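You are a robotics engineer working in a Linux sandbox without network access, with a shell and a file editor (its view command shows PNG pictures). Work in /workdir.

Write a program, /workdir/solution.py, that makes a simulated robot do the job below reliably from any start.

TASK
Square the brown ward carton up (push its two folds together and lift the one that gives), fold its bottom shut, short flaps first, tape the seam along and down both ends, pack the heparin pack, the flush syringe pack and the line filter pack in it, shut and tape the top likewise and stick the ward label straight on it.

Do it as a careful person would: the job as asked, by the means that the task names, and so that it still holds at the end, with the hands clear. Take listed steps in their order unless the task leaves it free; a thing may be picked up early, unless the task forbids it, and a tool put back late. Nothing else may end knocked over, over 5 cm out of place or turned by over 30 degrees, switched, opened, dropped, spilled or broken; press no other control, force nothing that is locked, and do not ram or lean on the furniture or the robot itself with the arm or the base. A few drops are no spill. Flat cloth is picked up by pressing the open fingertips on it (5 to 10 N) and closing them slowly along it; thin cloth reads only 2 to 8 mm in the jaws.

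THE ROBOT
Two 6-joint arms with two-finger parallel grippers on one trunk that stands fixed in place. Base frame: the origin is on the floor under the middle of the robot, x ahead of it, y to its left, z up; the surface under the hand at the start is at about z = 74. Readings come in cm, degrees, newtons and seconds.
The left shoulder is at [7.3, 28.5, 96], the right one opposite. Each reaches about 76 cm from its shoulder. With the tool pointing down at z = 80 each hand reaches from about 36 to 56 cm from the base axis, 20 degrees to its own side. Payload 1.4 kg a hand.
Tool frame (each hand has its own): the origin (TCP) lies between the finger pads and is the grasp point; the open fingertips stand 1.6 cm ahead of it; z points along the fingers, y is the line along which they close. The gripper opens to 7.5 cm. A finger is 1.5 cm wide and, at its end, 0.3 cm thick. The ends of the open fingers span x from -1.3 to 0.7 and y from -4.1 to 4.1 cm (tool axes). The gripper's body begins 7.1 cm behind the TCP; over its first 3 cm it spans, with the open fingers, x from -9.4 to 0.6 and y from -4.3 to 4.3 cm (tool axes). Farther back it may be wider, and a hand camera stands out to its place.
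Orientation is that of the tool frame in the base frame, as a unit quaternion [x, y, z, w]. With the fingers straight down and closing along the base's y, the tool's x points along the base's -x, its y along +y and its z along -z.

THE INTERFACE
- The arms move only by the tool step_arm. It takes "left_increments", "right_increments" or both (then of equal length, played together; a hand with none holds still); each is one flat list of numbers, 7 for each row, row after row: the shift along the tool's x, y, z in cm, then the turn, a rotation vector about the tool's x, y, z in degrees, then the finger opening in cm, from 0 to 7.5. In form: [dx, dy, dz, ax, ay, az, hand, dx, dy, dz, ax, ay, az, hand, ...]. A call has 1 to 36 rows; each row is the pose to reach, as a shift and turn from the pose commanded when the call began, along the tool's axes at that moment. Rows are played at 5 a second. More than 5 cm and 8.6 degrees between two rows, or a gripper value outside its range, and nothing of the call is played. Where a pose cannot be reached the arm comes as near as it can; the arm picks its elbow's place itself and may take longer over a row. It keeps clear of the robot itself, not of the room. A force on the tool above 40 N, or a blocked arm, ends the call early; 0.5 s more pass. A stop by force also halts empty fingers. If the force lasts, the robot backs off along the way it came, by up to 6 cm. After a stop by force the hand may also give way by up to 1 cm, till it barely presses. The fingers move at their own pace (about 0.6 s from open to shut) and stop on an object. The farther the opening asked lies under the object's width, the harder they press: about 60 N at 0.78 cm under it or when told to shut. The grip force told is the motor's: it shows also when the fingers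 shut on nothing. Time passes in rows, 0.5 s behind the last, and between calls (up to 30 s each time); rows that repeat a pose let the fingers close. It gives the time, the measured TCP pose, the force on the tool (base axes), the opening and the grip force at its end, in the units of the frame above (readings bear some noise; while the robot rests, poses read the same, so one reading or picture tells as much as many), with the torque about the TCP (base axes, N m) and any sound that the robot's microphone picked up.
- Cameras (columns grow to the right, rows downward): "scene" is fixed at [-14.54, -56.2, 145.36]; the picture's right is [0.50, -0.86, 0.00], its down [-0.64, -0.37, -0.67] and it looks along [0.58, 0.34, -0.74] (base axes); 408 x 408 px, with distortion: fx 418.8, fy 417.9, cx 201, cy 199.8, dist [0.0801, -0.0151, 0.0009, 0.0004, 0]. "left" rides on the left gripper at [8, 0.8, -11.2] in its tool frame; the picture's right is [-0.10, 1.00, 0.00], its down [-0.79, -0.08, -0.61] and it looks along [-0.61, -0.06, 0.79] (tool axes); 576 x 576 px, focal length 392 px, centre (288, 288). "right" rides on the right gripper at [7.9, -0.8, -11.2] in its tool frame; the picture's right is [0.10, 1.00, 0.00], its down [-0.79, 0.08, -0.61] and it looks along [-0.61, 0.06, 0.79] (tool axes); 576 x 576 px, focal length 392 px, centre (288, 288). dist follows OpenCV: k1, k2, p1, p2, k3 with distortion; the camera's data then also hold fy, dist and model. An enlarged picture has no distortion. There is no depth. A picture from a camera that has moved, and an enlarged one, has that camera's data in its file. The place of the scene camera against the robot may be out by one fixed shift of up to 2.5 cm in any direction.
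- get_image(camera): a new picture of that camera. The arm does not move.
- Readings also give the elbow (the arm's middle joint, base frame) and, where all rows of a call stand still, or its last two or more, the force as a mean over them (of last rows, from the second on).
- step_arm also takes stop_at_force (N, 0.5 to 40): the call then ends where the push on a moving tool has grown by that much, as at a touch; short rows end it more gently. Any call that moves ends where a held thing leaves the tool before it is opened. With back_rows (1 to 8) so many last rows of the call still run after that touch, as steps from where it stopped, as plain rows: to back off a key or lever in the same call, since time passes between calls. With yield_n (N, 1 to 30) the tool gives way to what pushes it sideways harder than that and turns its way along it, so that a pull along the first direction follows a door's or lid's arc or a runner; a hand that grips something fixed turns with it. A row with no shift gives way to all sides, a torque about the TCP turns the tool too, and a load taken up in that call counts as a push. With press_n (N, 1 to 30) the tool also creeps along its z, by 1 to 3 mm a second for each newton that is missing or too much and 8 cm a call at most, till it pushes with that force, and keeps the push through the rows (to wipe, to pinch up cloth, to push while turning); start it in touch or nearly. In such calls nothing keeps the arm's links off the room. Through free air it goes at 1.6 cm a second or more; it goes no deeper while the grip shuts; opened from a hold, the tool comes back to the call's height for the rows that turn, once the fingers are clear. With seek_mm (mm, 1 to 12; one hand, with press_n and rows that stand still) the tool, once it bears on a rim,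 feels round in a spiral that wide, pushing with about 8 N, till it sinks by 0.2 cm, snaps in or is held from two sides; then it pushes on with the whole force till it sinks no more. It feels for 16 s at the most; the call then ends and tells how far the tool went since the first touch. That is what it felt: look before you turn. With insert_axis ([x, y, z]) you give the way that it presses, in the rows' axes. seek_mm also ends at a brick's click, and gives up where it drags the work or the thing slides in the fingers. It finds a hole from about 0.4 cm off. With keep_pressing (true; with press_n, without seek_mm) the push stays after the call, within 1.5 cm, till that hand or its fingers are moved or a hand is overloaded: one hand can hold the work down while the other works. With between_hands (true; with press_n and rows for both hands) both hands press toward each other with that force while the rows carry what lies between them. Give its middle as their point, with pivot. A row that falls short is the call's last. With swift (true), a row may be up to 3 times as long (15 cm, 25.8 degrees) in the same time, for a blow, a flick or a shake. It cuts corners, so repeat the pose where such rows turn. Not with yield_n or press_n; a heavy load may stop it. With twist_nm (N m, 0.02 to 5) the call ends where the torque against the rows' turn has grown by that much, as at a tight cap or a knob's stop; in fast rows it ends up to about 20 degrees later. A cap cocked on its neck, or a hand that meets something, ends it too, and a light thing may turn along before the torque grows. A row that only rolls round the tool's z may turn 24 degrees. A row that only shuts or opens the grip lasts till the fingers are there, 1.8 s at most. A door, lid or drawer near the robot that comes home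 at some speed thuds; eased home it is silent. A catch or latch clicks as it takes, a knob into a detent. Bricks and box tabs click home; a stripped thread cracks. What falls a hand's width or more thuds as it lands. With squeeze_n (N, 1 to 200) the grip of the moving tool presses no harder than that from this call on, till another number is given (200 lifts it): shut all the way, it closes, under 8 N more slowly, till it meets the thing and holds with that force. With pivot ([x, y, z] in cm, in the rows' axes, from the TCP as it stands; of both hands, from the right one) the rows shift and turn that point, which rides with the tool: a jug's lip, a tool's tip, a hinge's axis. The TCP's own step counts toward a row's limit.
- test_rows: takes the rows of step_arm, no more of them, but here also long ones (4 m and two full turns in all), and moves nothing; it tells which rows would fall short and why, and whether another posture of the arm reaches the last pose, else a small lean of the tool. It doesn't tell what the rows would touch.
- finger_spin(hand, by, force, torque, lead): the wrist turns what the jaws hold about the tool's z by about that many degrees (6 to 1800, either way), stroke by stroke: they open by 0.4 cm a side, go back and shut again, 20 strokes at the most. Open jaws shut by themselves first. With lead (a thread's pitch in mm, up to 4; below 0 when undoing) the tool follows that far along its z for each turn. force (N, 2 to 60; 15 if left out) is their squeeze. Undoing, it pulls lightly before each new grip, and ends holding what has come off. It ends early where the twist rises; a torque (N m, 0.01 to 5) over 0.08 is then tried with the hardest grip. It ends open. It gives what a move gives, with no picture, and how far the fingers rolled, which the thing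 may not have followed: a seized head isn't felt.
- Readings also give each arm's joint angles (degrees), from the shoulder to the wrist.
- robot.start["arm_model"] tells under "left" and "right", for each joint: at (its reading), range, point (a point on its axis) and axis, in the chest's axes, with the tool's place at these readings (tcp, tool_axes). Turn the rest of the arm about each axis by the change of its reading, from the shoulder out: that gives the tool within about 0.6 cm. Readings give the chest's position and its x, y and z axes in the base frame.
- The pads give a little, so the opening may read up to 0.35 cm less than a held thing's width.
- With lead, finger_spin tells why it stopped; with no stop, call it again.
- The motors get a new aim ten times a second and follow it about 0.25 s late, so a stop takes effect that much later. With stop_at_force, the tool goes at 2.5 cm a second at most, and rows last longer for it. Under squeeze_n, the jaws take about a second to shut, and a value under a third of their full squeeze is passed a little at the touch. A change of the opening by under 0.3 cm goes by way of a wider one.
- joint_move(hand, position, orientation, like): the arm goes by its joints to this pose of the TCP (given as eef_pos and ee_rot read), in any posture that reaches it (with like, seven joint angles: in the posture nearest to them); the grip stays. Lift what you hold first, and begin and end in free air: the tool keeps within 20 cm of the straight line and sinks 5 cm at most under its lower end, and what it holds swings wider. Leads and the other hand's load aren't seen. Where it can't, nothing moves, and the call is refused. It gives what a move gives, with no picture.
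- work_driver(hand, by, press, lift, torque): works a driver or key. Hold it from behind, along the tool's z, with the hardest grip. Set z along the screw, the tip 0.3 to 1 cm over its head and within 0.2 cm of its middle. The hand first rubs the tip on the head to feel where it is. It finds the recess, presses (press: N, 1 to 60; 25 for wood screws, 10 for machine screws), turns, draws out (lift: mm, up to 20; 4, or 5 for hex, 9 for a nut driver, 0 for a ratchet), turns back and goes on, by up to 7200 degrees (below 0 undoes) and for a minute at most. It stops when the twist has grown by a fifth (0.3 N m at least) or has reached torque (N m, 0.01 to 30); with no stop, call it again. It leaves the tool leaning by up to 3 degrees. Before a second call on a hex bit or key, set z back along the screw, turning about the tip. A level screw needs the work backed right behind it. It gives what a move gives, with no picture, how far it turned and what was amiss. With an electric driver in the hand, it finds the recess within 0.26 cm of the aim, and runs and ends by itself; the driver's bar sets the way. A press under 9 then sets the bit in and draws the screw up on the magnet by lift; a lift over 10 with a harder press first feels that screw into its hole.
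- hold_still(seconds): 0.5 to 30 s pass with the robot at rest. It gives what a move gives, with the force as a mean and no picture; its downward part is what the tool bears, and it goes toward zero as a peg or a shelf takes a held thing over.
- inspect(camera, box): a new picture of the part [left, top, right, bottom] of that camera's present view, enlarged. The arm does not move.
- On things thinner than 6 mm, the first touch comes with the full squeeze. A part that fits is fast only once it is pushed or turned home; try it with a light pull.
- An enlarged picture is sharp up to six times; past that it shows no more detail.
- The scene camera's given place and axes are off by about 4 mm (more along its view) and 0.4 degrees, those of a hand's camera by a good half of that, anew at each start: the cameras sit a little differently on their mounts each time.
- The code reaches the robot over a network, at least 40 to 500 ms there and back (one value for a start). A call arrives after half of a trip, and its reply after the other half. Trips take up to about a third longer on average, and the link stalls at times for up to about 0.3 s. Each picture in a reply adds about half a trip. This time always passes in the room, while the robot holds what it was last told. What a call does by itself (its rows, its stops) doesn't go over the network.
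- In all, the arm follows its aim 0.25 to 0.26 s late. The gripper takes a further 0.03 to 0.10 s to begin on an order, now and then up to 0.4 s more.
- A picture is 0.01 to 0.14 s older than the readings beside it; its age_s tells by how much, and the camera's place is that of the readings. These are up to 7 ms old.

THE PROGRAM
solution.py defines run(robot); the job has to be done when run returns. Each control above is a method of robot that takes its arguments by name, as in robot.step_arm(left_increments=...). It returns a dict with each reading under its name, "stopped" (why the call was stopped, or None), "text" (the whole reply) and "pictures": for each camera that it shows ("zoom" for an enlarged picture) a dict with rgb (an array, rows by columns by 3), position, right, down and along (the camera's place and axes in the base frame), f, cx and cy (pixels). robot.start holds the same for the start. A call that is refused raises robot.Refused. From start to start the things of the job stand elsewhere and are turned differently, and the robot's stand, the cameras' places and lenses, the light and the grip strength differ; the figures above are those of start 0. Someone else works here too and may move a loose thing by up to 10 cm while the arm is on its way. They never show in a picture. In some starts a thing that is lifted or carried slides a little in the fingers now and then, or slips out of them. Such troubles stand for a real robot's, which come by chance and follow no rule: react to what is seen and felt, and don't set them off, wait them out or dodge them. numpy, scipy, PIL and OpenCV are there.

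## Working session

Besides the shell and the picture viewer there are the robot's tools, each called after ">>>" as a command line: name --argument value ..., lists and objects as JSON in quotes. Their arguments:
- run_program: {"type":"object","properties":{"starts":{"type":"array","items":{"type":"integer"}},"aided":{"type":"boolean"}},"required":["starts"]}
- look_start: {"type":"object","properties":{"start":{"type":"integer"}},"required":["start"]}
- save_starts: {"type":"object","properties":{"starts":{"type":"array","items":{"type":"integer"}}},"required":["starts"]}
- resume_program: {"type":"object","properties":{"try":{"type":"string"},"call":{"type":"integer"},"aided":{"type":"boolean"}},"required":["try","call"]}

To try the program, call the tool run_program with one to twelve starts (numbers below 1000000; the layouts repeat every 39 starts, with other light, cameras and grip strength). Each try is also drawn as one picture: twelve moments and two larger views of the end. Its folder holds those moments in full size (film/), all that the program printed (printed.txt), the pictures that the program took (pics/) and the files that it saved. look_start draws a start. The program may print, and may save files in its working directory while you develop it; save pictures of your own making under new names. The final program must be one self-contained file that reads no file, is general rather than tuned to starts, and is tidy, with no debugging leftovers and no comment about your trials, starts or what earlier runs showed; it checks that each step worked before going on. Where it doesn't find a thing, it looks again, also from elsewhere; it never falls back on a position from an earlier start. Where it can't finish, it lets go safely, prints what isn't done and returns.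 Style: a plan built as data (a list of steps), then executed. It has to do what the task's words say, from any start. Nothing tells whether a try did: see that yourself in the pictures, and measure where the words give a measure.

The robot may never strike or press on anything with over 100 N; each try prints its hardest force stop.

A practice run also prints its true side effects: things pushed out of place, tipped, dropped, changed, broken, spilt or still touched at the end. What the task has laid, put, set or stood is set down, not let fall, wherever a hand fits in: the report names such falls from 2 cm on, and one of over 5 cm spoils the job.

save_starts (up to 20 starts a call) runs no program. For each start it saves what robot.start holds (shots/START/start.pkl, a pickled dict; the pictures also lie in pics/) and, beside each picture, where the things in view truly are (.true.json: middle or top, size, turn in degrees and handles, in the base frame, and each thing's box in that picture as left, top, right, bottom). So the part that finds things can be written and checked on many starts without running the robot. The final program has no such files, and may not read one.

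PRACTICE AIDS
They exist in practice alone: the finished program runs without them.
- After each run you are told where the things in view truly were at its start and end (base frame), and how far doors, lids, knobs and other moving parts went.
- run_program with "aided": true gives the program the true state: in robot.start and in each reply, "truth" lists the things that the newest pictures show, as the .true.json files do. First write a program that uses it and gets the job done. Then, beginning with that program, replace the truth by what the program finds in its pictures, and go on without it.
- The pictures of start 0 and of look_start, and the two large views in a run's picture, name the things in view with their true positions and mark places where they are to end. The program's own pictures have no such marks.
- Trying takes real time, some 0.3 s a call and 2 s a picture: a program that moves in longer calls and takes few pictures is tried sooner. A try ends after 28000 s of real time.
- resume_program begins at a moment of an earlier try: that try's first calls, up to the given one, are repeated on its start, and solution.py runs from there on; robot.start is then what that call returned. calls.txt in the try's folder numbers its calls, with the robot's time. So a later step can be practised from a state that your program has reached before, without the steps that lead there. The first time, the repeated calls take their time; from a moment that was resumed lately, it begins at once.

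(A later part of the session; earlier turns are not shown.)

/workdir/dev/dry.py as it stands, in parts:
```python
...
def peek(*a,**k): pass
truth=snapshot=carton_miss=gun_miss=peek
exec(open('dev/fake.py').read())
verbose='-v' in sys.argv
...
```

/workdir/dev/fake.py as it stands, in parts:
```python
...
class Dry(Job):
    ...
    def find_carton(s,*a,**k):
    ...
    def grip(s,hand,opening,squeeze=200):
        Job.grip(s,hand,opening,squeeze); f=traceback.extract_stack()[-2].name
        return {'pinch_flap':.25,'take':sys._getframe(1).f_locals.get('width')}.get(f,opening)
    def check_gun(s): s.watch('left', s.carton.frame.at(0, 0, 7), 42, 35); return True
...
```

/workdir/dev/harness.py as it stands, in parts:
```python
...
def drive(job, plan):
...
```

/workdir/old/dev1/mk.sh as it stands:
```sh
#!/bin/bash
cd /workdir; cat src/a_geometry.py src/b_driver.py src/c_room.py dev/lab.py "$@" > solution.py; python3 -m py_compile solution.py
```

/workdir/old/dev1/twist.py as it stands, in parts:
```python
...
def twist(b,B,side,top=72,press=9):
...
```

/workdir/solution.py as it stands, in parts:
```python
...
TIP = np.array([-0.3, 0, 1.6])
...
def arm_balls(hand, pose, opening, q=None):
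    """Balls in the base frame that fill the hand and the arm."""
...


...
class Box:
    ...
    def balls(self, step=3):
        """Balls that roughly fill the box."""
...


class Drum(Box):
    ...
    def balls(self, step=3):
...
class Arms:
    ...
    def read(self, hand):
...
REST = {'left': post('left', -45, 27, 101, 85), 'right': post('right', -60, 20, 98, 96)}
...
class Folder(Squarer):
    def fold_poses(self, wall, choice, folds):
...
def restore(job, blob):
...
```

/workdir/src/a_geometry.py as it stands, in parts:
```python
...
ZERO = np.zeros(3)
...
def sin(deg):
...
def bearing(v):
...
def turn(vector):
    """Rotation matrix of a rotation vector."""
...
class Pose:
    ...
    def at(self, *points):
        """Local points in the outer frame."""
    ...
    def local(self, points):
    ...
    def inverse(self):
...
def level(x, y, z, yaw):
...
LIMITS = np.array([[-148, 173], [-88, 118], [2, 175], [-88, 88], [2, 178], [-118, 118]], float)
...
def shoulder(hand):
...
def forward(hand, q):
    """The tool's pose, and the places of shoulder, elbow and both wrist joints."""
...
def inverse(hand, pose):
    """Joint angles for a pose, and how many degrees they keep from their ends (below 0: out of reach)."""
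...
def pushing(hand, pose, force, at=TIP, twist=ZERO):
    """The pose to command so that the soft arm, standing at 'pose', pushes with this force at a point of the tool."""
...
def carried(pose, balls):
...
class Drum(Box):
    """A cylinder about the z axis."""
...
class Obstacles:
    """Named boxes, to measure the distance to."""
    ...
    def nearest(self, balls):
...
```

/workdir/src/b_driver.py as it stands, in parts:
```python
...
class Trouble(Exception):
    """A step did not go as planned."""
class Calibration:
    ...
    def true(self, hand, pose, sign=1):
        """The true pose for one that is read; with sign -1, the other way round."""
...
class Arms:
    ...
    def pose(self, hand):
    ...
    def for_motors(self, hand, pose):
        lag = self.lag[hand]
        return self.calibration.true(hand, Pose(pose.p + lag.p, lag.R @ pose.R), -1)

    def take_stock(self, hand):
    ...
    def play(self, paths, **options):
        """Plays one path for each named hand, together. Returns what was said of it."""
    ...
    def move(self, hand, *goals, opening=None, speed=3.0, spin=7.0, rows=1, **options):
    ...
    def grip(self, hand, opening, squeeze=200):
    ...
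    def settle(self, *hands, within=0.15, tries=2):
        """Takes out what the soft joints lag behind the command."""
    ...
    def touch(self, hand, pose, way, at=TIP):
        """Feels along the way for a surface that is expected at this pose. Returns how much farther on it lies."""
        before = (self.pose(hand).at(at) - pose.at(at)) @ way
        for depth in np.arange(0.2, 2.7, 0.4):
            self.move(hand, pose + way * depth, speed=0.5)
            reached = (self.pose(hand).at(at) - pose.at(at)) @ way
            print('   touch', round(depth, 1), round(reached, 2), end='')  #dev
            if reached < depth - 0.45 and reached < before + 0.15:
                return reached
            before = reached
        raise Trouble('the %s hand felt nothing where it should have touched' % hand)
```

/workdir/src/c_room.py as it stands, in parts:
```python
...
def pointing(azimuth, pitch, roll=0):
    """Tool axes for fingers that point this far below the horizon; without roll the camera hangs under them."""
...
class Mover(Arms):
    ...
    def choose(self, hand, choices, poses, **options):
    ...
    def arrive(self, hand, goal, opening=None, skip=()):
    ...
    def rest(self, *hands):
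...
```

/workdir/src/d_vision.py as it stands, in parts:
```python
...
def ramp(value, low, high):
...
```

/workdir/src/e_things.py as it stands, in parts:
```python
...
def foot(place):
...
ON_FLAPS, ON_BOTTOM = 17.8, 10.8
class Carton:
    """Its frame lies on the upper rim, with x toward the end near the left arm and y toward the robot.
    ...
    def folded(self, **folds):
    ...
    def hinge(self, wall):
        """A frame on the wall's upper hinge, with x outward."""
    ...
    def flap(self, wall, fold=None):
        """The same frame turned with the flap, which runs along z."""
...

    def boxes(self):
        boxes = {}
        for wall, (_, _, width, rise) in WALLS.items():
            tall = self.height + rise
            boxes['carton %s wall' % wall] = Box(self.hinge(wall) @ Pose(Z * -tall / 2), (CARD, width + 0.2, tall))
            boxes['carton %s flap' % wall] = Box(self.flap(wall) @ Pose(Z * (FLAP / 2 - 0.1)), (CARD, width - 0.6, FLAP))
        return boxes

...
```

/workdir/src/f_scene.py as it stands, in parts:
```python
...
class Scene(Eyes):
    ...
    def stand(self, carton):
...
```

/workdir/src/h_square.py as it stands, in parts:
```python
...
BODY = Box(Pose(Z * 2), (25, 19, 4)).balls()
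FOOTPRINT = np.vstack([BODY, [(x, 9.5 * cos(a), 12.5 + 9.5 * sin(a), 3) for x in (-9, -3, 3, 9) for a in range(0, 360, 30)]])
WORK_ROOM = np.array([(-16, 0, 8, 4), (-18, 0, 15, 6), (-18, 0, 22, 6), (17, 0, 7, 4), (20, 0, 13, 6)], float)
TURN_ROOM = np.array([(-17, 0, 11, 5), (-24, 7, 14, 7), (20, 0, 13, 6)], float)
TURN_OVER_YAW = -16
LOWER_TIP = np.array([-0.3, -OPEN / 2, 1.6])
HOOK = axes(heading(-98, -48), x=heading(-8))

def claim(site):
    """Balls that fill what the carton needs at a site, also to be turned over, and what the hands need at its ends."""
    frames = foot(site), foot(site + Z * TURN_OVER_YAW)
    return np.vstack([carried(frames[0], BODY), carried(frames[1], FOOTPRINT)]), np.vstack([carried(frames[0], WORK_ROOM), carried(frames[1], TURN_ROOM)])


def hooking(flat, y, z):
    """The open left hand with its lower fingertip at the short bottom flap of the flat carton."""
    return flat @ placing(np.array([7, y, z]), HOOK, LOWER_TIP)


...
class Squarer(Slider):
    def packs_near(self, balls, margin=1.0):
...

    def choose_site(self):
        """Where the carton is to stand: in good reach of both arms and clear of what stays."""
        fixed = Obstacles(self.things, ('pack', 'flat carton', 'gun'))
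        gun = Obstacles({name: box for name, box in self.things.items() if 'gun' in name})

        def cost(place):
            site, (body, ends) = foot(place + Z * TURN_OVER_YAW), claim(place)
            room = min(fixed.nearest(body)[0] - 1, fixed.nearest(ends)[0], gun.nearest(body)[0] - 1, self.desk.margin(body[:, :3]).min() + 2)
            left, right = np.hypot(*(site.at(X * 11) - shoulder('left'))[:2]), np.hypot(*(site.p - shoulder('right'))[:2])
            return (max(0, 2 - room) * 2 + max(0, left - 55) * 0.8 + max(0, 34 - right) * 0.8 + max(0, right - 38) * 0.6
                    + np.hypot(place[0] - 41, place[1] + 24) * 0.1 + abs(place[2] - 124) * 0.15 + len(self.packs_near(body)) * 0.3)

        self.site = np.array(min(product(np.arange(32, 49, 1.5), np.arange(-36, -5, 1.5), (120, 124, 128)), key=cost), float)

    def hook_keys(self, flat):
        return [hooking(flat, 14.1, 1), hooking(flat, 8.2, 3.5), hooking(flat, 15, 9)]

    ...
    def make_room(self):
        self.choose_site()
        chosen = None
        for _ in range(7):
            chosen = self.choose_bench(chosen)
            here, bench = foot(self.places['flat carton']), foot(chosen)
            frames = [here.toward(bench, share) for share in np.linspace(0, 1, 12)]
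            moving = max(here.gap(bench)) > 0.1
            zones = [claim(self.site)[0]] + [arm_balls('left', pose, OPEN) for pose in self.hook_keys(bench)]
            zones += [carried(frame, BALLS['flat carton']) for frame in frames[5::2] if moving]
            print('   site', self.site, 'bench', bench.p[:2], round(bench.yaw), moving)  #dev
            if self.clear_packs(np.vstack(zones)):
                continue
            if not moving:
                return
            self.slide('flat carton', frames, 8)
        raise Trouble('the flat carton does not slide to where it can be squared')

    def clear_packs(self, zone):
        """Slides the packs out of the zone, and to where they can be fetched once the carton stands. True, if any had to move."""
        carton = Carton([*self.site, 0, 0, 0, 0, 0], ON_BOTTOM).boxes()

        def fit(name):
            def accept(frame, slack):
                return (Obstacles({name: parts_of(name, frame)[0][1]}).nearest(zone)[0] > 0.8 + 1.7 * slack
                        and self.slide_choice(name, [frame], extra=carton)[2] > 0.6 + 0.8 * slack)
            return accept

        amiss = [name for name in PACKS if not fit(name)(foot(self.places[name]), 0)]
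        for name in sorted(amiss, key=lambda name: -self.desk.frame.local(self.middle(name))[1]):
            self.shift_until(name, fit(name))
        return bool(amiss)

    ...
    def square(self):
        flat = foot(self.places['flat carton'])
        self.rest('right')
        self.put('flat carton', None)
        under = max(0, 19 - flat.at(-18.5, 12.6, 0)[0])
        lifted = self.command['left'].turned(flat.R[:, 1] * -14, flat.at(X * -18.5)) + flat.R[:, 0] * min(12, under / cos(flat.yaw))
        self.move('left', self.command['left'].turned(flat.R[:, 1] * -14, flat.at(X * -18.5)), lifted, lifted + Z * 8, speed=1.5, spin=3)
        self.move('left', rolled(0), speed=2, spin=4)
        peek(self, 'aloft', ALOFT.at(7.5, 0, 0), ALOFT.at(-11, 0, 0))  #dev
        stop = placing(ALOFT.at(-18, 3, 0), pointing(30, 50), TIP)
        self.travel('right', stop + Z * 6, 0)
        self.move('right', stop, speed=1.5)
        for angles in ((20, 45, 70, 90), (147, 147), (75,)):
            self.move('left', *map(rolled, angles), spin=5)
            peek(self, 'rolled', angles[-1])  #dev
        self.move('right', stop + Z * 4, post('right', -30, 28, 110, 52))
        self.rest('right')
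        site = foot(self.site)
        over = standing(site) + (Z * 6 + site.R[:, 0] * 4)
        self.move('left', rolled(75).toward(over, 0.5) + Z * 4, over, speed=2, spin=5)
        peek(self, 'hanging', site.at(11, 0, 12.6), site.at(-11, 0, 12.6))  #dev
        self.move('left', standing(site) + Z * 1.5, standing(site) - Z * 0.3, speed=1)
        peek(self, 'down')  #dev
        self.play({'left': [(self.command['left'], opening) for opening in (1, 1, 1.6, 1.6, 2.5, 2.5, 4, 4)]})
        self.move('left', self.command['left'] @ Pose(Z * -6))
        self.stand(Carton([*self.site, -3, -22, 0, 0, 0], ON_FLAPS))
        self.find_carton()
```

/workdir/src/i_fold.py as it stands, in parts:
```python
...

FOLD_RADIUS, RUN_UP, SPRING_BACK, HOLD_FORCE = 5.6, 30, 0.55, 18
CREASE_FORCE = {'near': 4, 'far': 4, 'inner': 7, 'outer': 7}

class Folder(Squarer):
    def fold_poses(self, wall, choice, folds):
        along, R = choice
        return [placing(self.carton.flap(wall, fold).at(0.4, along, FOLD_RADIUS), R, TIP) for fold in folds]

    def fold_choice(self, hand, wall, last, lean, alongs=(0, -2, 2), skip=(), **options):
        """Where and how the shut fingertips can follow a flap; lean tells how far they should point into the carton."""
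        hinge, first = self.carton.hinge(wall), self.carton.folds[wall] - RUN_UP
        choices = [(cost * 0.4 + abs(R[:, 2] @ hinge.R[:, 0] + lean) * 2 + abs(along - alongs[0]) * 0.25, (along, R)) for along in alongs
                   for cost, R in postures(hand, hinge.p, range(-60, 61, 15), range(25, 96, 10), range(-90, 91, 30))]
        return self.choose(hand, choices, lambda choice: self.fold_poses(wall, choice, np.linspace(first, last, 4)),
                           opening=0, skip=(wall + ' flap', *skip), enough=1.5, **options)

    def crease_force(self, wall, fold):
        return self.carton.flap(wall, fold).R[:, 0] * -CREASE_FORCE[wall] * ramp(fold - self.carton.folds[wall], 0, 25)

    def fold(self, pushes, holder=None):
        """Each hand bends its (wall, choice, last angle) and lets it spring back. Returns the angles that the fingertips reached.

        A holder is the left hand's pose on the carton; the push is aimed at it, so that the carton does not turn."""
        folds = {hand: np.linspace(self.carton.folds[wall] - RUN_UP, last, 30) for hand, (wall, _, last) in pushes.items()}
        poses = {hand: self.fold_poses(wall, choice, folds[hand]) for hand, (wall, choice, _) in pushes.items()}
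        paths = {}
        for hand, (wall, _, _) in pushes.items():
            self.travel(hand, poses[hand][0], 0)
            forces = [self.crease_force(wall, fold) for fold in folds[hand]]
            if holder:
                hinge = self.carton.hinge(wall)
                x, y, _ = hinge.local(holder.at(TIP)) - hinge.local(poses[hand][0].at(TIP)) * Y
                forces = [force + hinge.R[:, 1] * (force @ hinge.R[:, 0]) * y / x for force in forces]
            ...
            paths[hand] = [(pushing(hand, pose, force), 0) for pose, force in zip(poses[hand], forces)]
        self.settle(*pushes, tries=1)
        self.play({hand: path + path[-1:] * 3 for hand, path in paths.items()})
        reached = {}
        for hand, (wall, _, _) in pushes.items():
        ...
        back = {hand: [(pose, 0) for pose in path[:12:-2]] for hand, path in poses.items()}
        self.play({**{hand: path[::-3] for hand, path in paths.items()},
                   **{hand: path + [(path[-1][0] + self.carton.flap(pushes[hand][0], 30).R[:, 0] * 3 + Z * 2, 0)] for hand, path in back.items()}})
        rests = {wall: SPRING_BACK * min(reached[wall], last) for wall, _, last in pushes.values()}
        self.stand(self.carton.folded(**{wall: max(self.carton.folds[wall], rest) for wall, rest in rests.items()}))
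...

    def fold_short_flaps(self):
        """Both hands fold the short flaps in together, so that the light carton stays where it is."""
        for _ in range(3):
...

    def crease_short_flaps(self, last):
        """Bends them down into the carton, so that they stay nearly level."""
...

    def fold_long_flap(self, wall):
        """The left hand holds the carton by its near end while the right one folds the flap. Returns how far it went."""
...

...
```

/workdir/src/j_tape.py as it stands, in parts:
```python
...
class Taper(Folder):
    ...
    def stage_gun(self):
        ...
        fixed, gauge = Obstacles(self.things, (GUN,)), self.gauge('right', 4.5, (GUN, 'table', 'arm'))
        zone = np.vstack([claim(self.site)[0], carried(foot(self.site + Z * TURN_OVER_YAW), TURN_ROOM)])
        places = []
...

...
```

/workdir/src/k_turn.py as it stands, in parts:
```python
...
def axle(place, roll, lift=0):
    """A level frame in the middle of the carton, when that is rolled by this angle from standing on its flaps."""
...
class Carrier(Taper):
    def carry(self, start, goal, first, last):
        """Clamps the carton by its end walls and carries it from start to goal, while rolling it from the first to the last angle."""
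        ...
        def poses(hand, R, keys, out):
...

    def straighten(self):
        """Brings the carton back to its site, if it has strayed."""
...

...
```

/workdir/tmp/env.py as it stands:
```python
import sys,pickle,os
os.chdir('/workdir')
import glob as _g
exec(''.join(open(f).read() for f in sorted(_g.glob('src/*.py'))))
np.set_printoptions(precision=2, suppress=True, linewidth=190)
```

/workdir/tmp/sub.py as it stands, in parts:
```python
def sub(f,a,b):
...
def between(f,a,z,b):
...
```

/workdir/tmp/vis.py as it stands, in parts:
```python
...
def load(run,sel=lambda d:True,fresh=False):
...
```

```bash
cd /workdir && cat > tmp/e1.py <<'EOF'
from sub import *
sub('src/b_driver.py',"""        return self.calibration.true(hand, Pose(pose.p + lag.p, lag.R @ pose.R), -1)
""","""        pose = self.calibration.true(hand, Pose(pose.p + lag.p, lag.R @ pose.R), -1)
        q, margin = inverse(hand, pose)
        if margin < -12:
            raise Trouble('the %s hand does not reach that far' % hand)
        return pose if margin > 1 else forward(hand, np.clip(q, LIMITS[:, 0] + 1, LIMITS[:, 1] - 1))[0]
""")
f='src/e_things.py'
sub(f,"    def boxes(self):\n        boxes = {}\n        for wall",'''    def pinching(self, wall, fold, pitch):
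        """The left hand on the near end of a long flap."""
        side = 1 if wall == 'inner' else -1
        return self.flap(wall, fold) @ Pose([0, -9.3 * side, 5.8], turn(Z * -90 * side) @ pointing(180, pitch))

    def boxes(self):
        boxes = {}
        for wall''')
f='src/h_square.py'
between(f,"TURN_OVER_YAW = -16","LOWER_TIP","TWIST, TWIST_PITCHES = 83, range(0, 41, 5)\n")
between(f,"def claim(site):","def hooking","")
between(f,"    def choose_site(self):","    def hook_keys",'''    def choose_sites(self):
        """Where the carton is to stand for taping, and where for being turned over and packed: in good reach and clear of what stays."""
        fixed, gun = Obstacles(self.things, ('pack', 'flat carton', 'gun')), Obstacles({key: self.things[key] for key in self.things if 'gun' in key})
        gauge = self.gauge('left', 2, ('pack', 'flat carton', 'gun', 'arm'))

        def cost(place, body, ends, farthest):
            frame = foot(place)
            body, ends = carried(frame, body), carried(frame, ends)
            room = min(fixed.nearest(body)[0] - 1, fixed.nearest(ends)[0], gun.nearest(body)[0] - 1, self.desk.margin(body[:, :3]).min() + 2)
            left, right = np.hypot(*(frame.at(X * 11) - shoulder('left'))[:2]), np.hypot(*(frame.p - shoulder('right'))[:2])
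            return (max(0, 2 - room) * 2 + max(0, left - farthest) * 0.8 + max(0, 34 - right) * 0.8 + max(0, right - 38) * 0.6
                    + len(self.packs_near(body)) * 0.15)

        def for_taping(place):
            return cost(place, BODY, WORK_ROOM, 53.5) + np.hypot(place[0] - 41, place[1] + 24) * 0.1 + abs(place[2] - 124) * 0.15

        def for_turning(place):
            return cost(place, FOOTPRINT, TURN_ROOM, 57) + np.hypot(*(place - self.site)[:2]) * 0.1 + abs(place[2] - 108) * 0.05

        def for_twisting(place):
            carton = Carton([*place, 0, 0, 0, 0, 0], ON_BOTTOM)
            room = max(gauge([carton.pinching('outer', fold, pitch) for fold in (TWIST, 50, 0)])[0] for pitch in TWIST_PITCHES)
            return for_turning(place) + max(0, 1.5 - room) * 3

        spots = list(product(np.arange(32, 49, 1.5), np.arange(-36, -5, 1.5)))
        self.site = min((np.r_[spot, yaw] for spot in spots for yaw in (120, 124, 128)), key=for_taping)
        self.turn_site = min(sorted((np.r_[spot, yaw] for spot in spots for yaw in (90, 96, 102, 108, 114)), key=for_turning)[:80], key=for_twisting)
        print('   sites', self.site, self.turn_site, round(for_taping(self.site), 1), round(for_turning(self.turn_site), 1), round(for_twisting(self.turn_site), 1))  #dev

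    def claim(self):
        """Balls that fill what the carton needs at its sites."""
        return np.vstack([carried(foot(self.site), BODY), carried(foot(self.turn_site), FOOTPRINT)])

''')
sub(f,"        self.choose_site()\n","        self.choose_sites()\n")
sub(f,"zones = [claim(self.site)[0]]","zones = [self.claim()]")
sub(f,"Carton([*self.site, 0, 0, 0, 0, 0], ON_BOTTOM).boxes()","Carton([*self.turn_site, 0, 0, 0, 0, 0], ON_BOTTOM).boxes()")
sub(f,"        site = foot(self.site)\n        over","        site = foot(self.site) @ level(0, 3, 0, -9)\n        over")
sub(f,"[*self.site, -3, -22, 0, 0, 0]","[*self.site, -6, -22, 0, 0, 0]")
sub(f,"            print('   site', self.site, 'bench',","            print('   bench',")
sub('src/j_tape.py',"np.vstack([claim(self.site)[0], carried(foot(self.site + Z * TURN_OVER_YAW), TURN_ROOM)])","np.vstack([self.claim(), carried(foot(self.turn_site), TURN_ROOM)])")
f='src/i_fold.py'
between(f,"FOLD_RADIUS, RUN_UP","\n\nclass Folder","FOLD_RADIUS, RUN_UP, SPRING_BACK = 5.6, 30, 0.55\nSHORT_FLAP_FORCE, LONG_FLAP_MOMENT, TWIST_FORCE = 4, 0.45, 9\n")
sub(f,"-CREASE_FORCE[wall]","-SHORT_FLAP_FORCE")
sub(f,"def fold_choice(self, hand, wall, last, lean, alongs=(0, -2, 2), skip=(), **options):","def fold_choice(self, hand, wall, last, lean, **options):")
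sub(f,"abs(along - alongs[0]) * 0.25, (along, R)) for along in alongs","abs(along) * 0.15, (along, R)) for along in (0, -2, 2)")
sub(f,"skip=(wall + ' flap', *skip)","skip=(wall + ' flap',)")
between(f,"    def fold(self, pushes","        folds = {hand",'''    def fold(self, pushes):
        """Each hand bends its (wall, choice, last angle) and lets it spring back."""
''')
between(f,"            forces = [self.crease_force","        self.settle(*pushes","            paths[hand] = [(pushing(hand, pose, self.crease_force(wall, fold)), 0) for pose, fold in zip(poses[hand], folds[hand])]\n")
sub(f,"""        self.play({**{hand: path[::-3] for hand, path in paths.items()},
                   **{hand: path + [(path[-1][0] + self.carton.flap(pushes[hand][0], 30).R[:, 0] * 3 + Z * 2, 0)] for hand, path in back.items()}})
""","""        self.play({hand: path + [(path[-1][0] + self.carton.flap(pushes[hand][0], 30).R[:, 0] * 3 + Z * 2, 0)] for hand, path in back.items()})
""")
sub(f,"        return reached\n\n    def fold_short_flaps","\n    def fold_short_flaps")
between(f,"    def fold_long_flap(self, wall):","",'''    def twist(self, wall):
        """The left hand pinches a long flap and turns it about its hinge, while it presses the carton down."""
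        carton, first = self.carton, self.carton.folds[wall]
        out, axis = carton.frame.R[:, 0] * 7, -carton.hinge(wall).R[:, 1]

        def keys(pitch):
            return [carton.pinching(wall, first, pitch) + out] + [carton.pinching(wall, fold, pitch) for fold in (first, 45, 65, TWIST)]

        pitch = self.choose('left', [(abs(pitch - 15) * 0.02, pitch) for pitch in TWIST_PITCHES], keys, opening=1, skip=('carton',), enough=1.5)
        self.arrive('left', keys(pitch)[0], 4)
        self.move('left', keys(pitch)[1], speed=1.5)
        if 0.1 < self.grip('left', 0) < 0.6:
            path = []
            for fold in np.linspace(first, TWIST, 22):
                moment = max(0, LONG_FLAP_MOMENT * ramp(fold - first, 0, 35) - TWIST_FORCE * 0.058 * sin(fold))
                path.append(pushing('left', carton.pinching(wall, fold, pitch), -Z * TWIST_FORCE, ZERO, axis * moment))
            self.move('left', *path, path[-1], path[-1])
            x, _, z = carton.hinge(wall).local(self.pose('left').p)
            peek(self, 'twisted', pitch, round(bearing([z, -x])))  #dev
            self.stand(carton.folded(**{wall: SPRING_BACK * min(bearing([z, -x]), TWIST)}))
            self.move('left', carton.pinching(wall, self.carton.folds[wall], pitch), rows=8)
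        self.grip('left', 2.5)
        self.move('left', self.command['left'] + out, speed=2)
        self.find_carton(carton)

    def fold_long_flaps(self, crease):
        for wall in ('outer', 'inner'):
            for more in (4, 8, None):
                self.rest('right')
                self.twist(wall)
                if self.carton.folds[wall] > 38:
                    break
                if more is None:
                    raise Trouble('the %s flap does not fold' % wall)
                if self.carton.folds['outer'] < 25:
                    self.crease_short_flaps(crease + more)
''')
f='src/k_turn.py'
between(f,"    def straighten(self):","",'''    def straighten(self, name):
        """Brings the carton to the site of this name, if it stands off it."""
        site = getattr(self, name)
        for _ in range(3):
            here, roll = self.carton.values[:3], 180 * (self.carton.height == ON_BOTTOM)
            if np.hypot(*(here - site)[:2]) < 2.5 and abs(here[2] - site[2]) < 4.5:
                return
            self.carry(here, site, roll, roll)
            self.stand(Carton([*site, *self.carton.values[3:]], self.carton.height))
            self.find_carton()
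        raise Trouble('the carton does not stay at its site')

    def turn_over(self):
        """Two quarter turns stand the carton on its taped bottom."""
        self.carry(self.carton.values[:3], self.turn_site, 0, 90)
        self.stand(None)
        self.things['carton'] = Drum(axle(self.turn_site, 90) @ Pose(ZERO, turn(Y * 90)), (27, 27, 22))
        self.carry(self.turn_site, self.turn_site, 90, 180)
        self.stand(Carton([*self.turn_site, 0, 0, 0, 0, 0], ON_BOTTOM))
        self.find_carton()
''')
sub('dev/fake.py',"{'pinch_flap':.25,","{'pinch_flap':.25,'twist':.3,")
EOF
PYTHONPATH=tmp python3 tmp/e1.py; cat > dev/r1.py <<'EOF'
class Job(Carrier): pass
STEPS_DEV=[('survey',),('make_room',),('take_flap',),('square',),('stage_gun',),('fold_short_flaps',),('crease_short_flaps',142),('fold_long_flaps',142),('straighten','site'),('fetch_gun',),('tape',),('straighten','turn_site'),('turn_over',),
 ('fold_short_flaps',),('crease_short_flaps',138),('fold_long_flaps',138),('straighten','site'),('fetch_gun',),('tape',)]
def run(robot): drive(Job(robot),STEPS_DEV)
EOF
dev/mk.sh dev/r1.py; (SHOW=sites python3 dev/dry.py 2 4 7 8 11 18 23 24 26 > tmp/a.txt 2>&1 &  SHOW=sites python3 dev/dry.py 27 28 29 30 33 34 35 36 13 > tmp/b.txt 2>&1; wait); cat tmp/a.txt tmp/b.txt | cut -c1-420
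```

```text
2 [ 41. -24. 124.] 235 25s 1 sites [ 41. -24. 124.] [ 42.5 -24.  108. ] 0.0 0.2 0.2 tape:1807 r arm -1.6|tape:1807 r arm -1.8
4 [ 38. -18. 124.] 242 25s 2 sites [ 38. -18. 124.] [ 39.5 -21.   90. ] 0.7 1.2 1.4 take:1638 r crossbar -1.7|turn_gun:1683 r crossbar -1.7|tape:1807 r arm -0.2|roll:24 r arm -0.1|roll:24 r arm -0.0|tape:1807 r arm -1.4
7 [ 41. -24. 124.] 237 25s 3 sites [ 41. -24. 124.] [ 41. -24. 102.] 0.3 0.6 0.6 tape:1807 r arm -1.6|tape:1807 r arm -1.8
8 [ 39.5 -22.5 124. ] 246 28s 3 sites [ 39.5 -22.5 124. ] [ 39.5 -24.   96. ] 0.4 0.8 0.8 square:1469 l reach -0.1|take:1638 r crossbar -1.7|turn_gun:1683 r crossbar -1.2|tape:1807 r arm -1.4|tape:1807 r arm -1.6
11 [ 41. -24. 124.] 241 28s 2 sites [ 41. -24. 124.] [ 42.5 -24.  108. ] 0.0 0.2 0.2 take:1638 r crossbar -1.7|turn_gun:1683 r crossbar -1.7|tape:1807 r arm -1.6|tape:1807 r arm -1.7
18 [ 41. -24. 124.] 225 24s 1 sites [ 41. -24. 124.] [ 42.5 -25.5 108. ] 0.0 0.2 0.2 tape:1807 r arm -1.6|tape:1807 r arm -1.8
23 [ 41. -24. 124.] 239 25s 2 sites [ 41. -24. 124.] [ 41. -24.  96.] 0.2 0.6 0.6 tape:1807 r arm -1.5|tape:1807 r arm -1.7
24 [ 41. -24. 124.] 235 24s 1 sites [ 41. -24. 124.] [ 42.5 -22.5 108. ] 0.0 0.2 0.2 tape:1807 r arm -1.5|tape:1807 r arm -1.7
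26 [ 41. -24. 124.] 229 26s 0 sites [ 41. -24. 124.] [ 42.5 -24.  108. ] 0.0 0.2 0.2 tape:1807 r arm -1.6|tape:1807 r arm -1.8
27 [ 41. -24. 124.] 228 24s 0 sites [ 41. -24. 124.] [ 42.5 -25.5 108. ] 0.0 0.2 0.2 tape:1807 r arm -1.6|tape:1807 r arm -1.8
28 [ 39.5 -24.  124. ] 241 25s 2 sites [ 39.5 -24.  124. ] [ 39.5 -24.   96. ] 0.2 0.8 0.8 tape:1807 r arm -1.3|tape:1807 r arm -1.4
29 [ 41. -24. 124.] 232 24s 2 sites [ 41. -24. 124.] [ 42.5 -24.  108. ] 0.2 0.3 0.3 tape:1807 r arm -1.6|tape:1807 r arm -1.8
30 [ 39.5 -18.  124. ] 234 27s 1 sites [ 39.5 -18.  124. ] [ 41. -21.  96.] 0.6 0.9 0.9 take:1638 r crossbar -1.7|turn_gun:1683 r crossbar -1.0|tape:1807 r arm -0.1|roll:24 r arm -0.3|roll:24 r arm -0.2|roll:24 r arm -0.1|tape:1807 r arm -1.6
33 [ 39.5 -21.  124. ] 142 16s 1 sites [ 39.5 -21.  124. ] [ 41. -21.  96.] 0.3 0.8 0.8|TROUBLE 142 turn_over no room for the left hand (heparin pack 0) ['turn_over:1879', 'carry:1850', 'choose:500'] roll:24 r arm -0.3|roll:24 r arm -0.4|tape:1807 r arm -1.1
34 [ 41. -24. 124.] 229 24s 0 sites [ 41. -24. 124.] [ 42.5 -24.  108. ] 0.0 0.2 0.2 tape:1807 r arm -1.6|tape:1807 r arm -1.8
35 [ 39.5 -22.5 124. ] 242 24s 2 sites [ 39.5 -22.5 124. ] [ 42.5 -19.5 102. ] 0.2 0.9 0.9 tape:1807 r arm -1.3|tape:1807 r arm -1.5
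36 [ 41. -24. 124.] 236 26s 3 sites [ 41. -24. 124.] [ 42.5 -24.  108. ] 0.3 0.4 0.4 tape:1807 r arm -1.6|roll:24 r heparin pack 0 -0.6|roll:24 r heparin pack 0 -0.9|roll:24 r heparin pack 0 -0.5|roll:24 r heparin pack 0 -0.3|tape:1807 r heparin pack 0 -0.7, r arm -1.8
13 [ 38.  -16.5 124. ] 52 24s 3 sites [ 38.  -16.5 124. ] [ 39.5 -18.   96. ] 0.8 0.8 3.9|TROUBLE 52 stage_gun there is no place to lay the tape gun ready ['stage_gun:1708'] 
```

>>> run_program --starts '[22,27]' --aided true

```text
start 22: the program ran to its end; ended at 181 s after 86 calls; force stops 1, the hardest at 44 N; side effects: wc box left bottom is still touched; wc box right bottom is still touched; picture: runs/060_start22/film.png
truly, at the start (base frame, cm): brown ward carton middle [51.3, -27.7, 74.2], turned -133.0 degrees; heparin pack middle [60.4, -4.8, 76.1], turned -135.0 degrees; brown ward carton inside top [47.9, -24.5, 81.8], turned -133.0 degrees; flush syringe pack middle [67.6, -9.9, 75.8], turned -116.0 degrees; line filter pack middle [73.7, -28.7, 76.0], turned 63.0 degrees; ward label middle [79.2, -13.8, 81.5], turned -128.0 degrees; brown ward carton back bottom flap middle [34.4, -32.4, 75.1], turned to 0.0 degrees (shut 90.0, open 0.0); brown ward carton back wall middle [41.1, -38.7, 75.1], turned to 178.0 degrees (shut 90.0, open 0.0); brown ward carton front bottom flap middle [44.6, -21.5, 74.2], turned to 0.0 degrees (shut 90.0, open 0.0); brown ward carton left bottom flap middle [47.3, -19.2, 74.8], turned to 0.0 degrees (shut 90.0, open 0.0); red tape gun middle [26.2, -54.9, 76.9], turned -41.0 degrees; brown ward carton back top flap middle [47.7, -44.9, 75.1], turned to 0.0 degrees (shut 90.0, open 0.0); brown ward carton left wall middle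 [53.7, -25.2, 74.8], turned to 2.0 degrees (shut 90.0, open 0.0); brown ward carton front top flap middle [58.0, -34.0, 74.2], turned to 0.0 degrees (shut 90.0, open 0.0); brown ward carton left top flap middle [60.1, -31.1, 74.8], turned to 0.0 degrees (shut 90.0, open 0.0)
truly, at the end (base frame, cm): brown ward carton middle [35.4, -26.3, 86.9], turned -45.0 degrees; brown ward carton inside top [40.8, -20.9, 91.6], turned -45.0 degrees; flush syringe pack middle [67.6, -9.9, 75.8], turned -116.0 degrees; line filter pack middle [73.7, -28.7, 76.0], turned 63.0 degrees; ward label middle [79.2, -13.8, 81.5], turned -128.0 degrees; brown ward carton right bottom flap middle [49.5, -29.6, 95.4], turned to 17.9 degrees (shut 90.0, open 0.0); brown ward carton left bottom flap middle [35.8, -17.8, 93.7], turned to 60.3 degrees (shut 90.0, open 0.0); brown ward carton right wall middle [50.1, -30.6, 86.9], turned to 72.1 degrees (shut 90.0, open 0.0); brown ward carton left wall middle [34.3, -14.8, 86.9], turned to 72.1 degrees (shut 90.0, open 0.0); brown ward carton front bottom flap middle [34.1, -27.6, 95.6], turned to -27.7 degrees (shut 90.0, open 0.0); brown ward carton back bottom flap middle [49.1, -19.0, 96.0], turned to -3.3 degrees (shut 90.0, open 0.0); brown ward carton back wall middle [49.0, -19.2, 86.9], turned to 107.9 degrees (shut 90.0, open 0.0); brown ward carton right top flap middle [50.0, -30.6, 78.1], turned to 0.6 degrees (shut 90.0, open 0.0); brown ward carton back top flap middle [48.7, -19.4, 77.8], turned to 5.4 degrees (shut 90.0, open 0.0); brown ward carton front top flap middle [35.3, -26.4, 77.8], turned to -0.8 degrees (shut 90.0, open 0.0); red tape gun middle [32.5, -48.5, 76.9], turned 8.0 degrees
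truly, parts that move: brown ward carton back bottom flap turns from 90 (shut) to 0 (open) degrees: 0 at the start, -3.3 to 0 on the way, -3.3 at the end; brown ward carton back wall turns from 90 (shut) to 0 (open) degrees: 178 at the start, 45 to 178 on the way, 107.9 at the end; brown ward carton front bottom flap turns from 90 (shut) to 0 (open) degrees: 0 at the start, -27.7 to 0.1 on the way, -27.7 at the end; brown ward carton left bottom flap turns from 90 (shut) to 0 (open) degrees: 0 at the start, -46 to 60.3 on the way, 60.3 at the end; brown ward carton back top flap turns from 90 (shut) to 0 (open) degrees: 0 at the start, -0.7 to 5.4 on the way, 5.4 at the end; brown ward carton left wall turns from 90 (shut) to 0 (open) degrees: 2 at the start, 2 to 135 on the way, 72.1 at the end; brown ward carton front top flap turns from 90 (shut) to 0 (open) degrees: 0 at the start, -0.8 to 2.7 on the way, -0.8 at the end; brown ward carton left top flap turns from 90 (shut) to 0 (open) degrees: 0 at the start, 0 to 0.3 on the way, 0.3 at the end
== 0 survey #16 37s fla[-0.5 -0.6 -0.4] tap[-0.6 -0.6  0.4] war[-0.1 -1.   0.6] hep[ 0.1 -0.6 -1. ] flu[ 0.1 -0.6 -0.8] lin[-0.4 -0.8 -0.1]
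   sites [ 42.5 -24.  128. ] [ 44.  -25.5 108. ] 1.7 0.4 0.4
   bench [ 45.69 -33.84] 47 False
== 1 make_room #16 4s 
   pin [ 7.  -5.   0.9]
   touch 0.2 -0.3   touch 0.6 -0.2   floor 0.2
#36 edge 1.2 [ 7.05 12.51  1.01] [51.3, -27.7, 74.2] -133.0 0 lw=2 rw=2
#38 nudged [ 7.27 11.14  5.4 ] l[53.7, -25.2, 74.8] r[38.6, -41.3, 74.4] b[41.1, -38.7, 75.1] [51.3, -27.7, 74.2] -133.0 0 lbf=-35 lw=2 rw=2
#45 pinched 0.3 l[53.8, -25.2, 74.8] r[38.6, -41.2, 74.4] b[41.1, -38.6, 75.1] [51.4, -27.8, 74.2] -134.0 0 lbf=-46 lw=2 rw=2
== 2 take_flap #46 54s 
#50 aloft [ 54.65  -9.71 102.35] [ 42.76 -23.89 102.35] l[53.5, -8.9, 101.2] r[37.7, -24.2, 98.8] b[40.5, -22.0, 100.4] [50.7, -11.0, 99.7] -136.0 20 btf=-1 lbf=-18 lw=7 rtf=1 rw=7
#54 rolled 90 l[47.9, -13.2, 93.9] r[32.3, -29.2, 94.1] b[40.8, -22.1, 101.5] [39.4, -20.2, 86.4] -134.0 9 btf=-1 lbf=-8 lw=88 rtf=1 rw=88
#56 rolled 147 l[45.1, -17.1, 94.0] r[34.6, -36.7, 95.6] b[44.2, -22.8, 99.7] [35.6, -31.0, 90.0] -118.0 20 btf=-1 lbf=-21 lw=135 rtf=1 rw=135
#58 rolled 75 l[50.0, -11.3, 95.2] r[39.0, -26.0, 82.4] b[43.9, -20.8, 96.2] [45.1, -16.5, 81.5] -127.0 36 btf=-1 lbf=-22 lw=110 rtf=1 rw=110
#62 hanging [ 34.8  -16.23  86.6 ] [ 45.47 -35.47  86.6 ] l[33.4, -10.6, 93.0] r[45.5, -29.2, 90.3] b[46.0, -16.0, 92.3] [32.9, -23.9, 91.0] -57.0 85 btf=-1 lbf=-32 lw=88 rw=88
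#64 down l[35.6, -15.3, 87.3] b[48.9, -20.2, 87.7] [35.9, -28.2, 86.9] -52.0 87 btf=-1 ftf=3 lbf=-27 lw=84
   carton [ 42.8 -23.9 127.6  -5.4 -23.6   0.4  -0.8   0.4] 212 0.91 ('miss', array([-0.4, -0.3, -0.2]), 'lbf=-23 lw=84 rw=84')
== 3 square #70 58s 
   stage [ 26. -55. -41.] [ 26. -55. -41.] [ 32. -49.   9.]
== 4 stage_gun #82 23s 
TROUBLE 86 fold_short_flaps stopped in row 30 (left hand): the force on the tool passed its limit at 44 N (the readings are from after the stop); the commanded pose is now the measured one ['fold_short_flaps:1540', 'fold:1523', 'play:361']

start 27: the program ran to its end; ended at 183 s after 99 calls; force stops 0; side effects: wc box is still touched; picture: runs/060_start27/film.png
truly, at the start (base frame, cm): brown ward carton middle [48.2, -28.9, 74.2], turned -142.0 degrees; heparin pack middle [48.9, -6.4, 76.1], turned -54.0 degrees; brown ward carton inside top [45.3, -25.2, 81.8], turned -142.0 degrees; flush syringe pack middle [58.8, -11.5, 75.8], turned -139.0 degrees; line filter pack middle [62.5, -18.8, 76.0], turned -136.0 degrees; ward label middle [77.5, -25.9, 81.5], turned -135.0 degrees; brown ward carton back bottom flap middle [30.7, -30.9, 75.1], turned to 0.0 degrees (shut 90.0, open 0.0); brown ward carton back wall middle [36.3, -38.1, 75.1], turned to 178.0 degrees (shut 90.0, open 0.0); brown ward carton back top flap middle [41.9, -45.3, 75.1], turned to 0.0 degrees (shut 90.0, open 0.0); brown ward carton front bottom flap middle [42.6, -21.7, 74.2], turned to 0.0 degrees (shut 90.0, open 0.0); brown ward carton left bottom flap middle [45.6, -19.9, 74.8], turned to 0.0 degrees (shut 90.0, open 0.0); brown ward carton left wall middle [51.0, -26.8, 74.8], turned to 2.0 degrees (shut 90.0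, open 0.0); brown ward carton front top flap middle [53.8, -36.1, 74.2], turned to 0.0 degrees (shut 90.0, open 0.0); brown ward carton left top flap middle [56.3, -33.7, 74.8], turned to 0.0 degrees (shut 90.0, open 0.0); red tape gun middle [22.2, -58.8, 76.9], turned -48.0 degrees; carton leaflet middle [62.5, -63.4, 87.3], turned -137.0 degrees
truly, at the end (base frame, cm): brown ward carton middle [25.2, -9.6, 85.1], turned -38.0 degrees; heparin pack middle [49.0, -6.3, 76.1], turned -52.0 degrees; brown ward carton inside top [29.0, -2.6, 89.4], turned -38.0 degrees; flush syringe pack middle [58.8, -11.5, 75.8], turned -139.0 degrees; line filter pack middle [62.5, -18.8, 76.0], turned -136.0 degrees; ward label middle [77.5, -25.9, 81.5], turned -135.0 degrees; brown ward carton left bottom flap middle [21.6, 2.8, 90.8], turned to 1.4 degrees (shut 90.0, open 0.0); brown ward carton front bottom flap middle [23.1, -7.8, 93.9], turned to -3.6 degrees (shut 90.0, open 0.0); brown ward carton back bottom flap middle [36.8, 0.8, 94.9], turned to -9.5 degrees (shut 90.0, open 0.0); brown ward carton left wall middle [23.3, 1.1, 82.4], turned to 68.4 degrees (shut 90.0, open 0.0); brown ward carton right bottom flap middle [38.0, -10.0, 97.2], turned to 7.3 degrees (shut 90.0, open 0.0); brown ward carton back wall middle [38.3, -1.6, 86.3], turned to 111.6 degrees (shut 90.0, open 0.0); brown ward carton right wall middle [40.1, -12.2, 89.0], turned to 68.4 degrees (shut 90.0, open 0.0); brown ward carton left top flap middle [25.2, -0.8, 74.1], turned to 0.0 degrees (shut 90.0, open 0.0); brown ward carton front top flap middle [27.1, -11.5, 76.4], turned to -0.0 degrees (shut 90.0, open 0.0); brown ward carton back top flap middle [40.1, -3.5, 77.5], turned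 to 0.6 degrees (shut 90.0, open 0.0)
truly, parts that move: brown ward carton back bottom flap turns from 90 (shut) to 0 (open) degrees: 0 at the start, -21.7 to 0.1 on the way, -9.5 at the end; brown ward carton back wall turns from 90 (shut) to 0 (open) degrees: 178 at the start, 45 to 178 on the way, 111.6 at the end; brown ward carton back top flap turns from 90 (shut) to 0 (open) degrees: 0 at the start, -2.5 to 0.6 on the way, 0.6 at the end; brown ward carton front bottom flap turns from 90 (shut) to 0 (open) degrees: 0 at the start, -16 to 0.1 on the way, -3.6 at the end; brown ward carton left bottom flap turns from 90 (shut) to 0 (open) degrees: 0 at the start, -46.8 to 17.1 on the way, 1.4 at the end; brown ward carton left wall turns from 90 (shut) to 0 (open) degrees: 2 at the start, 2 to 135 on the way, 68.4 at the end; brown ward carton front top flap turns from 90 (shut) to 0 (open) degrees: 0 at the start, -0.5 to 1.9 on the way, -0 at the end; brown ward carton left top flap turns from 90 (shut) to 0 (open) degrees: 0 at the start, 0 to 0 on the way, 0 at the end
 rw=108
#61 hanging [ 33.86 -15.71  86.6 ] [ 43.16 -35.65  86.6 ] l[33.7, -10.4, 93.2] b[46.0, -16.6, 91.9] [32.2, -23.4, 90.8] -60.0 85 btf=-1 lbf=-34 lw=87
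#63 down l[35.7, -15.3, 87.2] b[48.7, -21.2, 87.6] [34.9, -28.1, 86.9] -57.0 87 btf=-1 ftf=2 lbf=-26 lw=83
   carton [ 40.7 -24.5 122.7  -6.9 -25.   -0.   -1.1  -0.6] 235 0.98 ('miss', array([-1.7, -0.2, -0.8]), 'lbf=-25 lw=83 rw=83')
== 3 square #69 54s 
   stage [ 20. -59. -48.] [ 20. -59. -48.] [ 20. -57. -18.]
== 4 stage_gun #81 18s 
#86 bent {'near': 89, 'far': 106} l[30.6, -17.2, 86.9] r[49.2, -29.2, 86.9] b[47.3, -24.7, 86.9] [32.5, -21.6, 86.9] -32.0 90 bbf=-22 btf=-2 fbf=-16 lbf=17 lw=19 rbf=20 rtf=1 rw=19
   carton [ 33.3  -7.8 127.9 -13.5  48.9  -0.   59.2  -0.3] 82 0.35 ('miss', array([  1.6,  -2.2, -14. ]), 'bbf=-10 fbf=-4 lw=68 rbf=7 rw=68')
   carton [ 29.9  -4.9 146.3  -7.9 -25.    0.3   1.6  -3.3] 51 0.28 ('miss', array([-1.8,  0.7,  4.4]), 'bbf=-10 fbf=-4 lw=68 rbf=7 rw=68')
   carton [ 34.5  -9.4 130.5 -14.  -25.   -2.   59.   -0.8] 73 0.31 ('miss', array([  2.8,  -3.8, -11.3]), 'bbf=-10 fbf=-4 lw=68 rbf=7 rw=68')
   carton [ 29.7  -4.4 140.8  -5.8  48.9  -0.9   4.2  -5.7] 51 0.3 ('miss', array([-2. ,  1.2, -1. ]), 'bbf=-10 fbf=-4 lw=68 rbf=7 rw=68')
   carton [ 30.7  -5.9 130.3   0.5  48.9   5.1  59.3  -1.5] 112 0.29 ('miss', array([ -1. ,  -0.3, -11.6]), 'bbf=-10 fbf=-4 lw=68 rbf=7 rw=68')
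   carton [ 29.7  -3.4 126.1 -10.5 -25.    0.5   9.5  -0.1] 124 0.43 ('miss', array([ -2. ,   2.2, -15.8]), 'bbf=-10 fbf=-4 lw=68 rbf=7 rw=68')
   carton [ 32.   -7.1 127.1 -10.1 -25.    3.4  58.5  -0.2] 94 0.2 ('miss', array([  0.3,  -1.5, -14.8]), 'bbf=-10 fbf=-4 lw=68 rbf=7 rw=68')
   carton [ 29.6  -3.4 126.2 -10.7  48.9   0.9   9.3  -0.3] 124 0.43 ('miss', array([ -2.1,   2.2, -15.6]), 'bbf=-10 fbf=-4 lw=68 rbf=7 rw=68')
   carton [ 25.4  -8.3 118.8  -7.   49.   -0.3  59.4  -0.4] 25 0.09 ('miss', array([ -6.3,  -2.7, -22.9]), 'bbf=-10 fbf=-4 lw=68 rbf=7 rw=68')
   carton [ 29.3  -4.4 141.   -4.5 -24.    1.    3.5  -7.6] 107 0.33 ('miss', array([-2.4,  1.2, -0.7]), 'bbf=-10 fbf=-4 lw=68 rbf=7 rw=68')
   carton [ 27.3  -7.8 113.7  -7.5 -25.8  -1.2  58.7  -2.4] 53 0.15 ('miss', array([ -4.4,  -2.3, -27.9]), 'bbf=-10 fbf=-4 lw=68 rbf=7 rw=68')
   carton [ 29.6  -4.5 144.3  -7.   47.9   0.4   4.2  -2.9] 100 0.29 ('miss', array([-2.1,  1.1,  2.6]), 'bbf=-10 fbf=-4 lw=68 rbf=7 rw=68')
TROUBLE 99 fold_short_flaps the carton is not standing where it was ['fold_short_flaps:1541', 'find_carton:1167']
```

```bash
cd /workdir && cat > tmp/t.py <<'EOF'
exec(open('/workdir/tmp/vis.py').read()); exec(open("/workdir/solution.py").read())
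for run,n in (('060_start22',22),('060_start27',27),('059_start7',7),('059_start22',22),('058_start22',22)):
    class R: start=pickle.load(open(f'shots/{n}/start.pkl','rb'))
    b=Job(R); restore(b,base64.b64encode(open(glob.glob(f'runs/{run}/state_*_5.pkl')[0],'rb').read())); F=b.carton.frame
    left = b.fold_choice('left', 'near', 108, 0.6, other=b.balls('right', REST['right']))
    hands = np.vstack([arm_balls('left', pose, 0) for pose in b.fold_poses('near', left, (40, 80, 108))])
    right=b.fold_choice('right', 'far', 108, 0.45, other=hands); print(run,b.carton.values[:4])
    for h,w,c in (('left','near',left),('right','far',right)):
        P=b.fold_poses(w,c,(-30,10,50,90,108)); g=b.gauge(h,0,(w+' flap','arm'))
        d=pushing(h,P[1],b.crease_force(w,40)).at(TIP)-P[1].at(TIP)
        print('  ',h,c[0],F.R.T@c[1][:,2],F.R.T@c[1][:,0],'defl',F.R.T@d,[(round(g([p])[0],1),g([p])[1][7:17]) for p in P])
EOF
python3 tmp/t.py; python3 tmp/mont.py tmp/m.png 2 520 runs/060_start22/film/11*.png $(ls runs/060_start27/pics/*scene.png | tail -1)
```

```text
060_start22 [ 42.83 -23.86 127.56  -5.44]
   left 0 [-0.57  0.04 -0.82] [ 0.82 -0.05 -0.57] defl [-0.69  0.07  0.13] [(np.float64(5.4), 'se'), (np.float64(4.4), 'se'), (np.float64(1.7), ''), (np.float64(1.8), ''), (np.float64(2.6), 'near wall')]
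   right 0 [ 0.14 -0.4  -0.91] [ 0.22  0.91 -0.37] defl [ 1.17  0.38 -0.11] [(np.float64(1.2), ''), (np.float64(2.3), ''), (np.float64(4.1), ''), (np.float64(2.3), 'inner flap'), (np.float64(1.0), 'inner flap')]
060_start27 [ 40.69 -24.51 122.7   -6.92]
   left 0 [-0.57  0.   -0.82] [ 0.82 -0.   -0.57] defl [-0.68  0.12  0.13] [(np.float64(5.5), 'near wall'), (np.float64(4.6), 'se'), (np.float64(2.7), ''), (np.float64(2.4), 'inner flap'), (np.float64(2.2), 'inner flap')]
   right -2 [ 0.1  -0.24 -0.97] [ 0.15  0.96 -0.22] defl [ 1.11  0.24 -0.06] [(np.float64(1.5), ''), (np.float64(1.9), ''), (np.float64(3.4), ''), (np.float64(2.3), 'outer flap'), (np.float64(1.6), 'outer flap')]
059_start7 [ 43.74 -22.02 135.37  -7.72]
   left 0 [-0.56  0.11 -0.82] [ 0.8  -0.16 -0.57] defl [-0.69  0.07  0.13] [(np.float64(5.5), 'near wall'), (np.float64(4.6), 'se'), (np.float64(2.9), ''), (np.float64(2.8), 'outer flap'), (np.float64(2.6), 'outer flap')]
   right 0 [-0.   -0.42 -0.91] [ 0.    0.91 -0.42] defl [ 1.39  0.39 -0.33] [(np.float64(3.3), ''), (np.float64(4.0), ''), (np.float64(4.5), 'outer flap'), (np.float64(2.0), 'inner flap'), (np.float64(0.8), 'inner flap')]
059_start22 [ 46.87 -22.91 131.26  -4.75]
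   left 0 [-0.64 -0.31 -0.71] [-0.06  0.93 -0.35] defl [-0.26  0.17 -0.03] [(np.float64(5.5), 'near wall'), (np.float64(5.2), 'inner flap'), (np.float64(4.0), 'inner flap'), (np.float64(1.7), 'inner flap'), (np.float64(1.5), 'inner flap')]
   right 0 [ 0.01 -0.26 -0.97] [-0.89  0.45 -0.13] defl [ 1.38  0.41 -0.49] [(np.float64(1.4), ''), (np.float64(2.1), ''), (np.float64(3.8), ''), (np.float64(1.9), 'inner flap'), (np.float64(1.4), 'inner flap')]
058_start22 [ 46.1  -23.49 131.41  -6.3 ]
   left 0 [-0.7   0.07 -0.71] [ 0.7  -0.07 -0.71] defl [-0.36  0.05  0.03] [(np.float64(5.5), 'near wall'), (np.float64(5.0), 'se'), (np.float64(4.1), 'se'), (np.float64(3.0), 'inner flap'), (np.float64(1.9), 'near wall')]
   right 0 [ 0.01 -0.42 -0.91] [-0.02  0.91 -0.42] defl [ 1.37  0.41 -0.34] [(np.float64(2.4), ''), (np.float64(3.4), ''), (np.float64(4.4), 'inner flap'), (np.float64(2.2), 'inner flap'), (np.float64(0.8), 'inner flap')]
```

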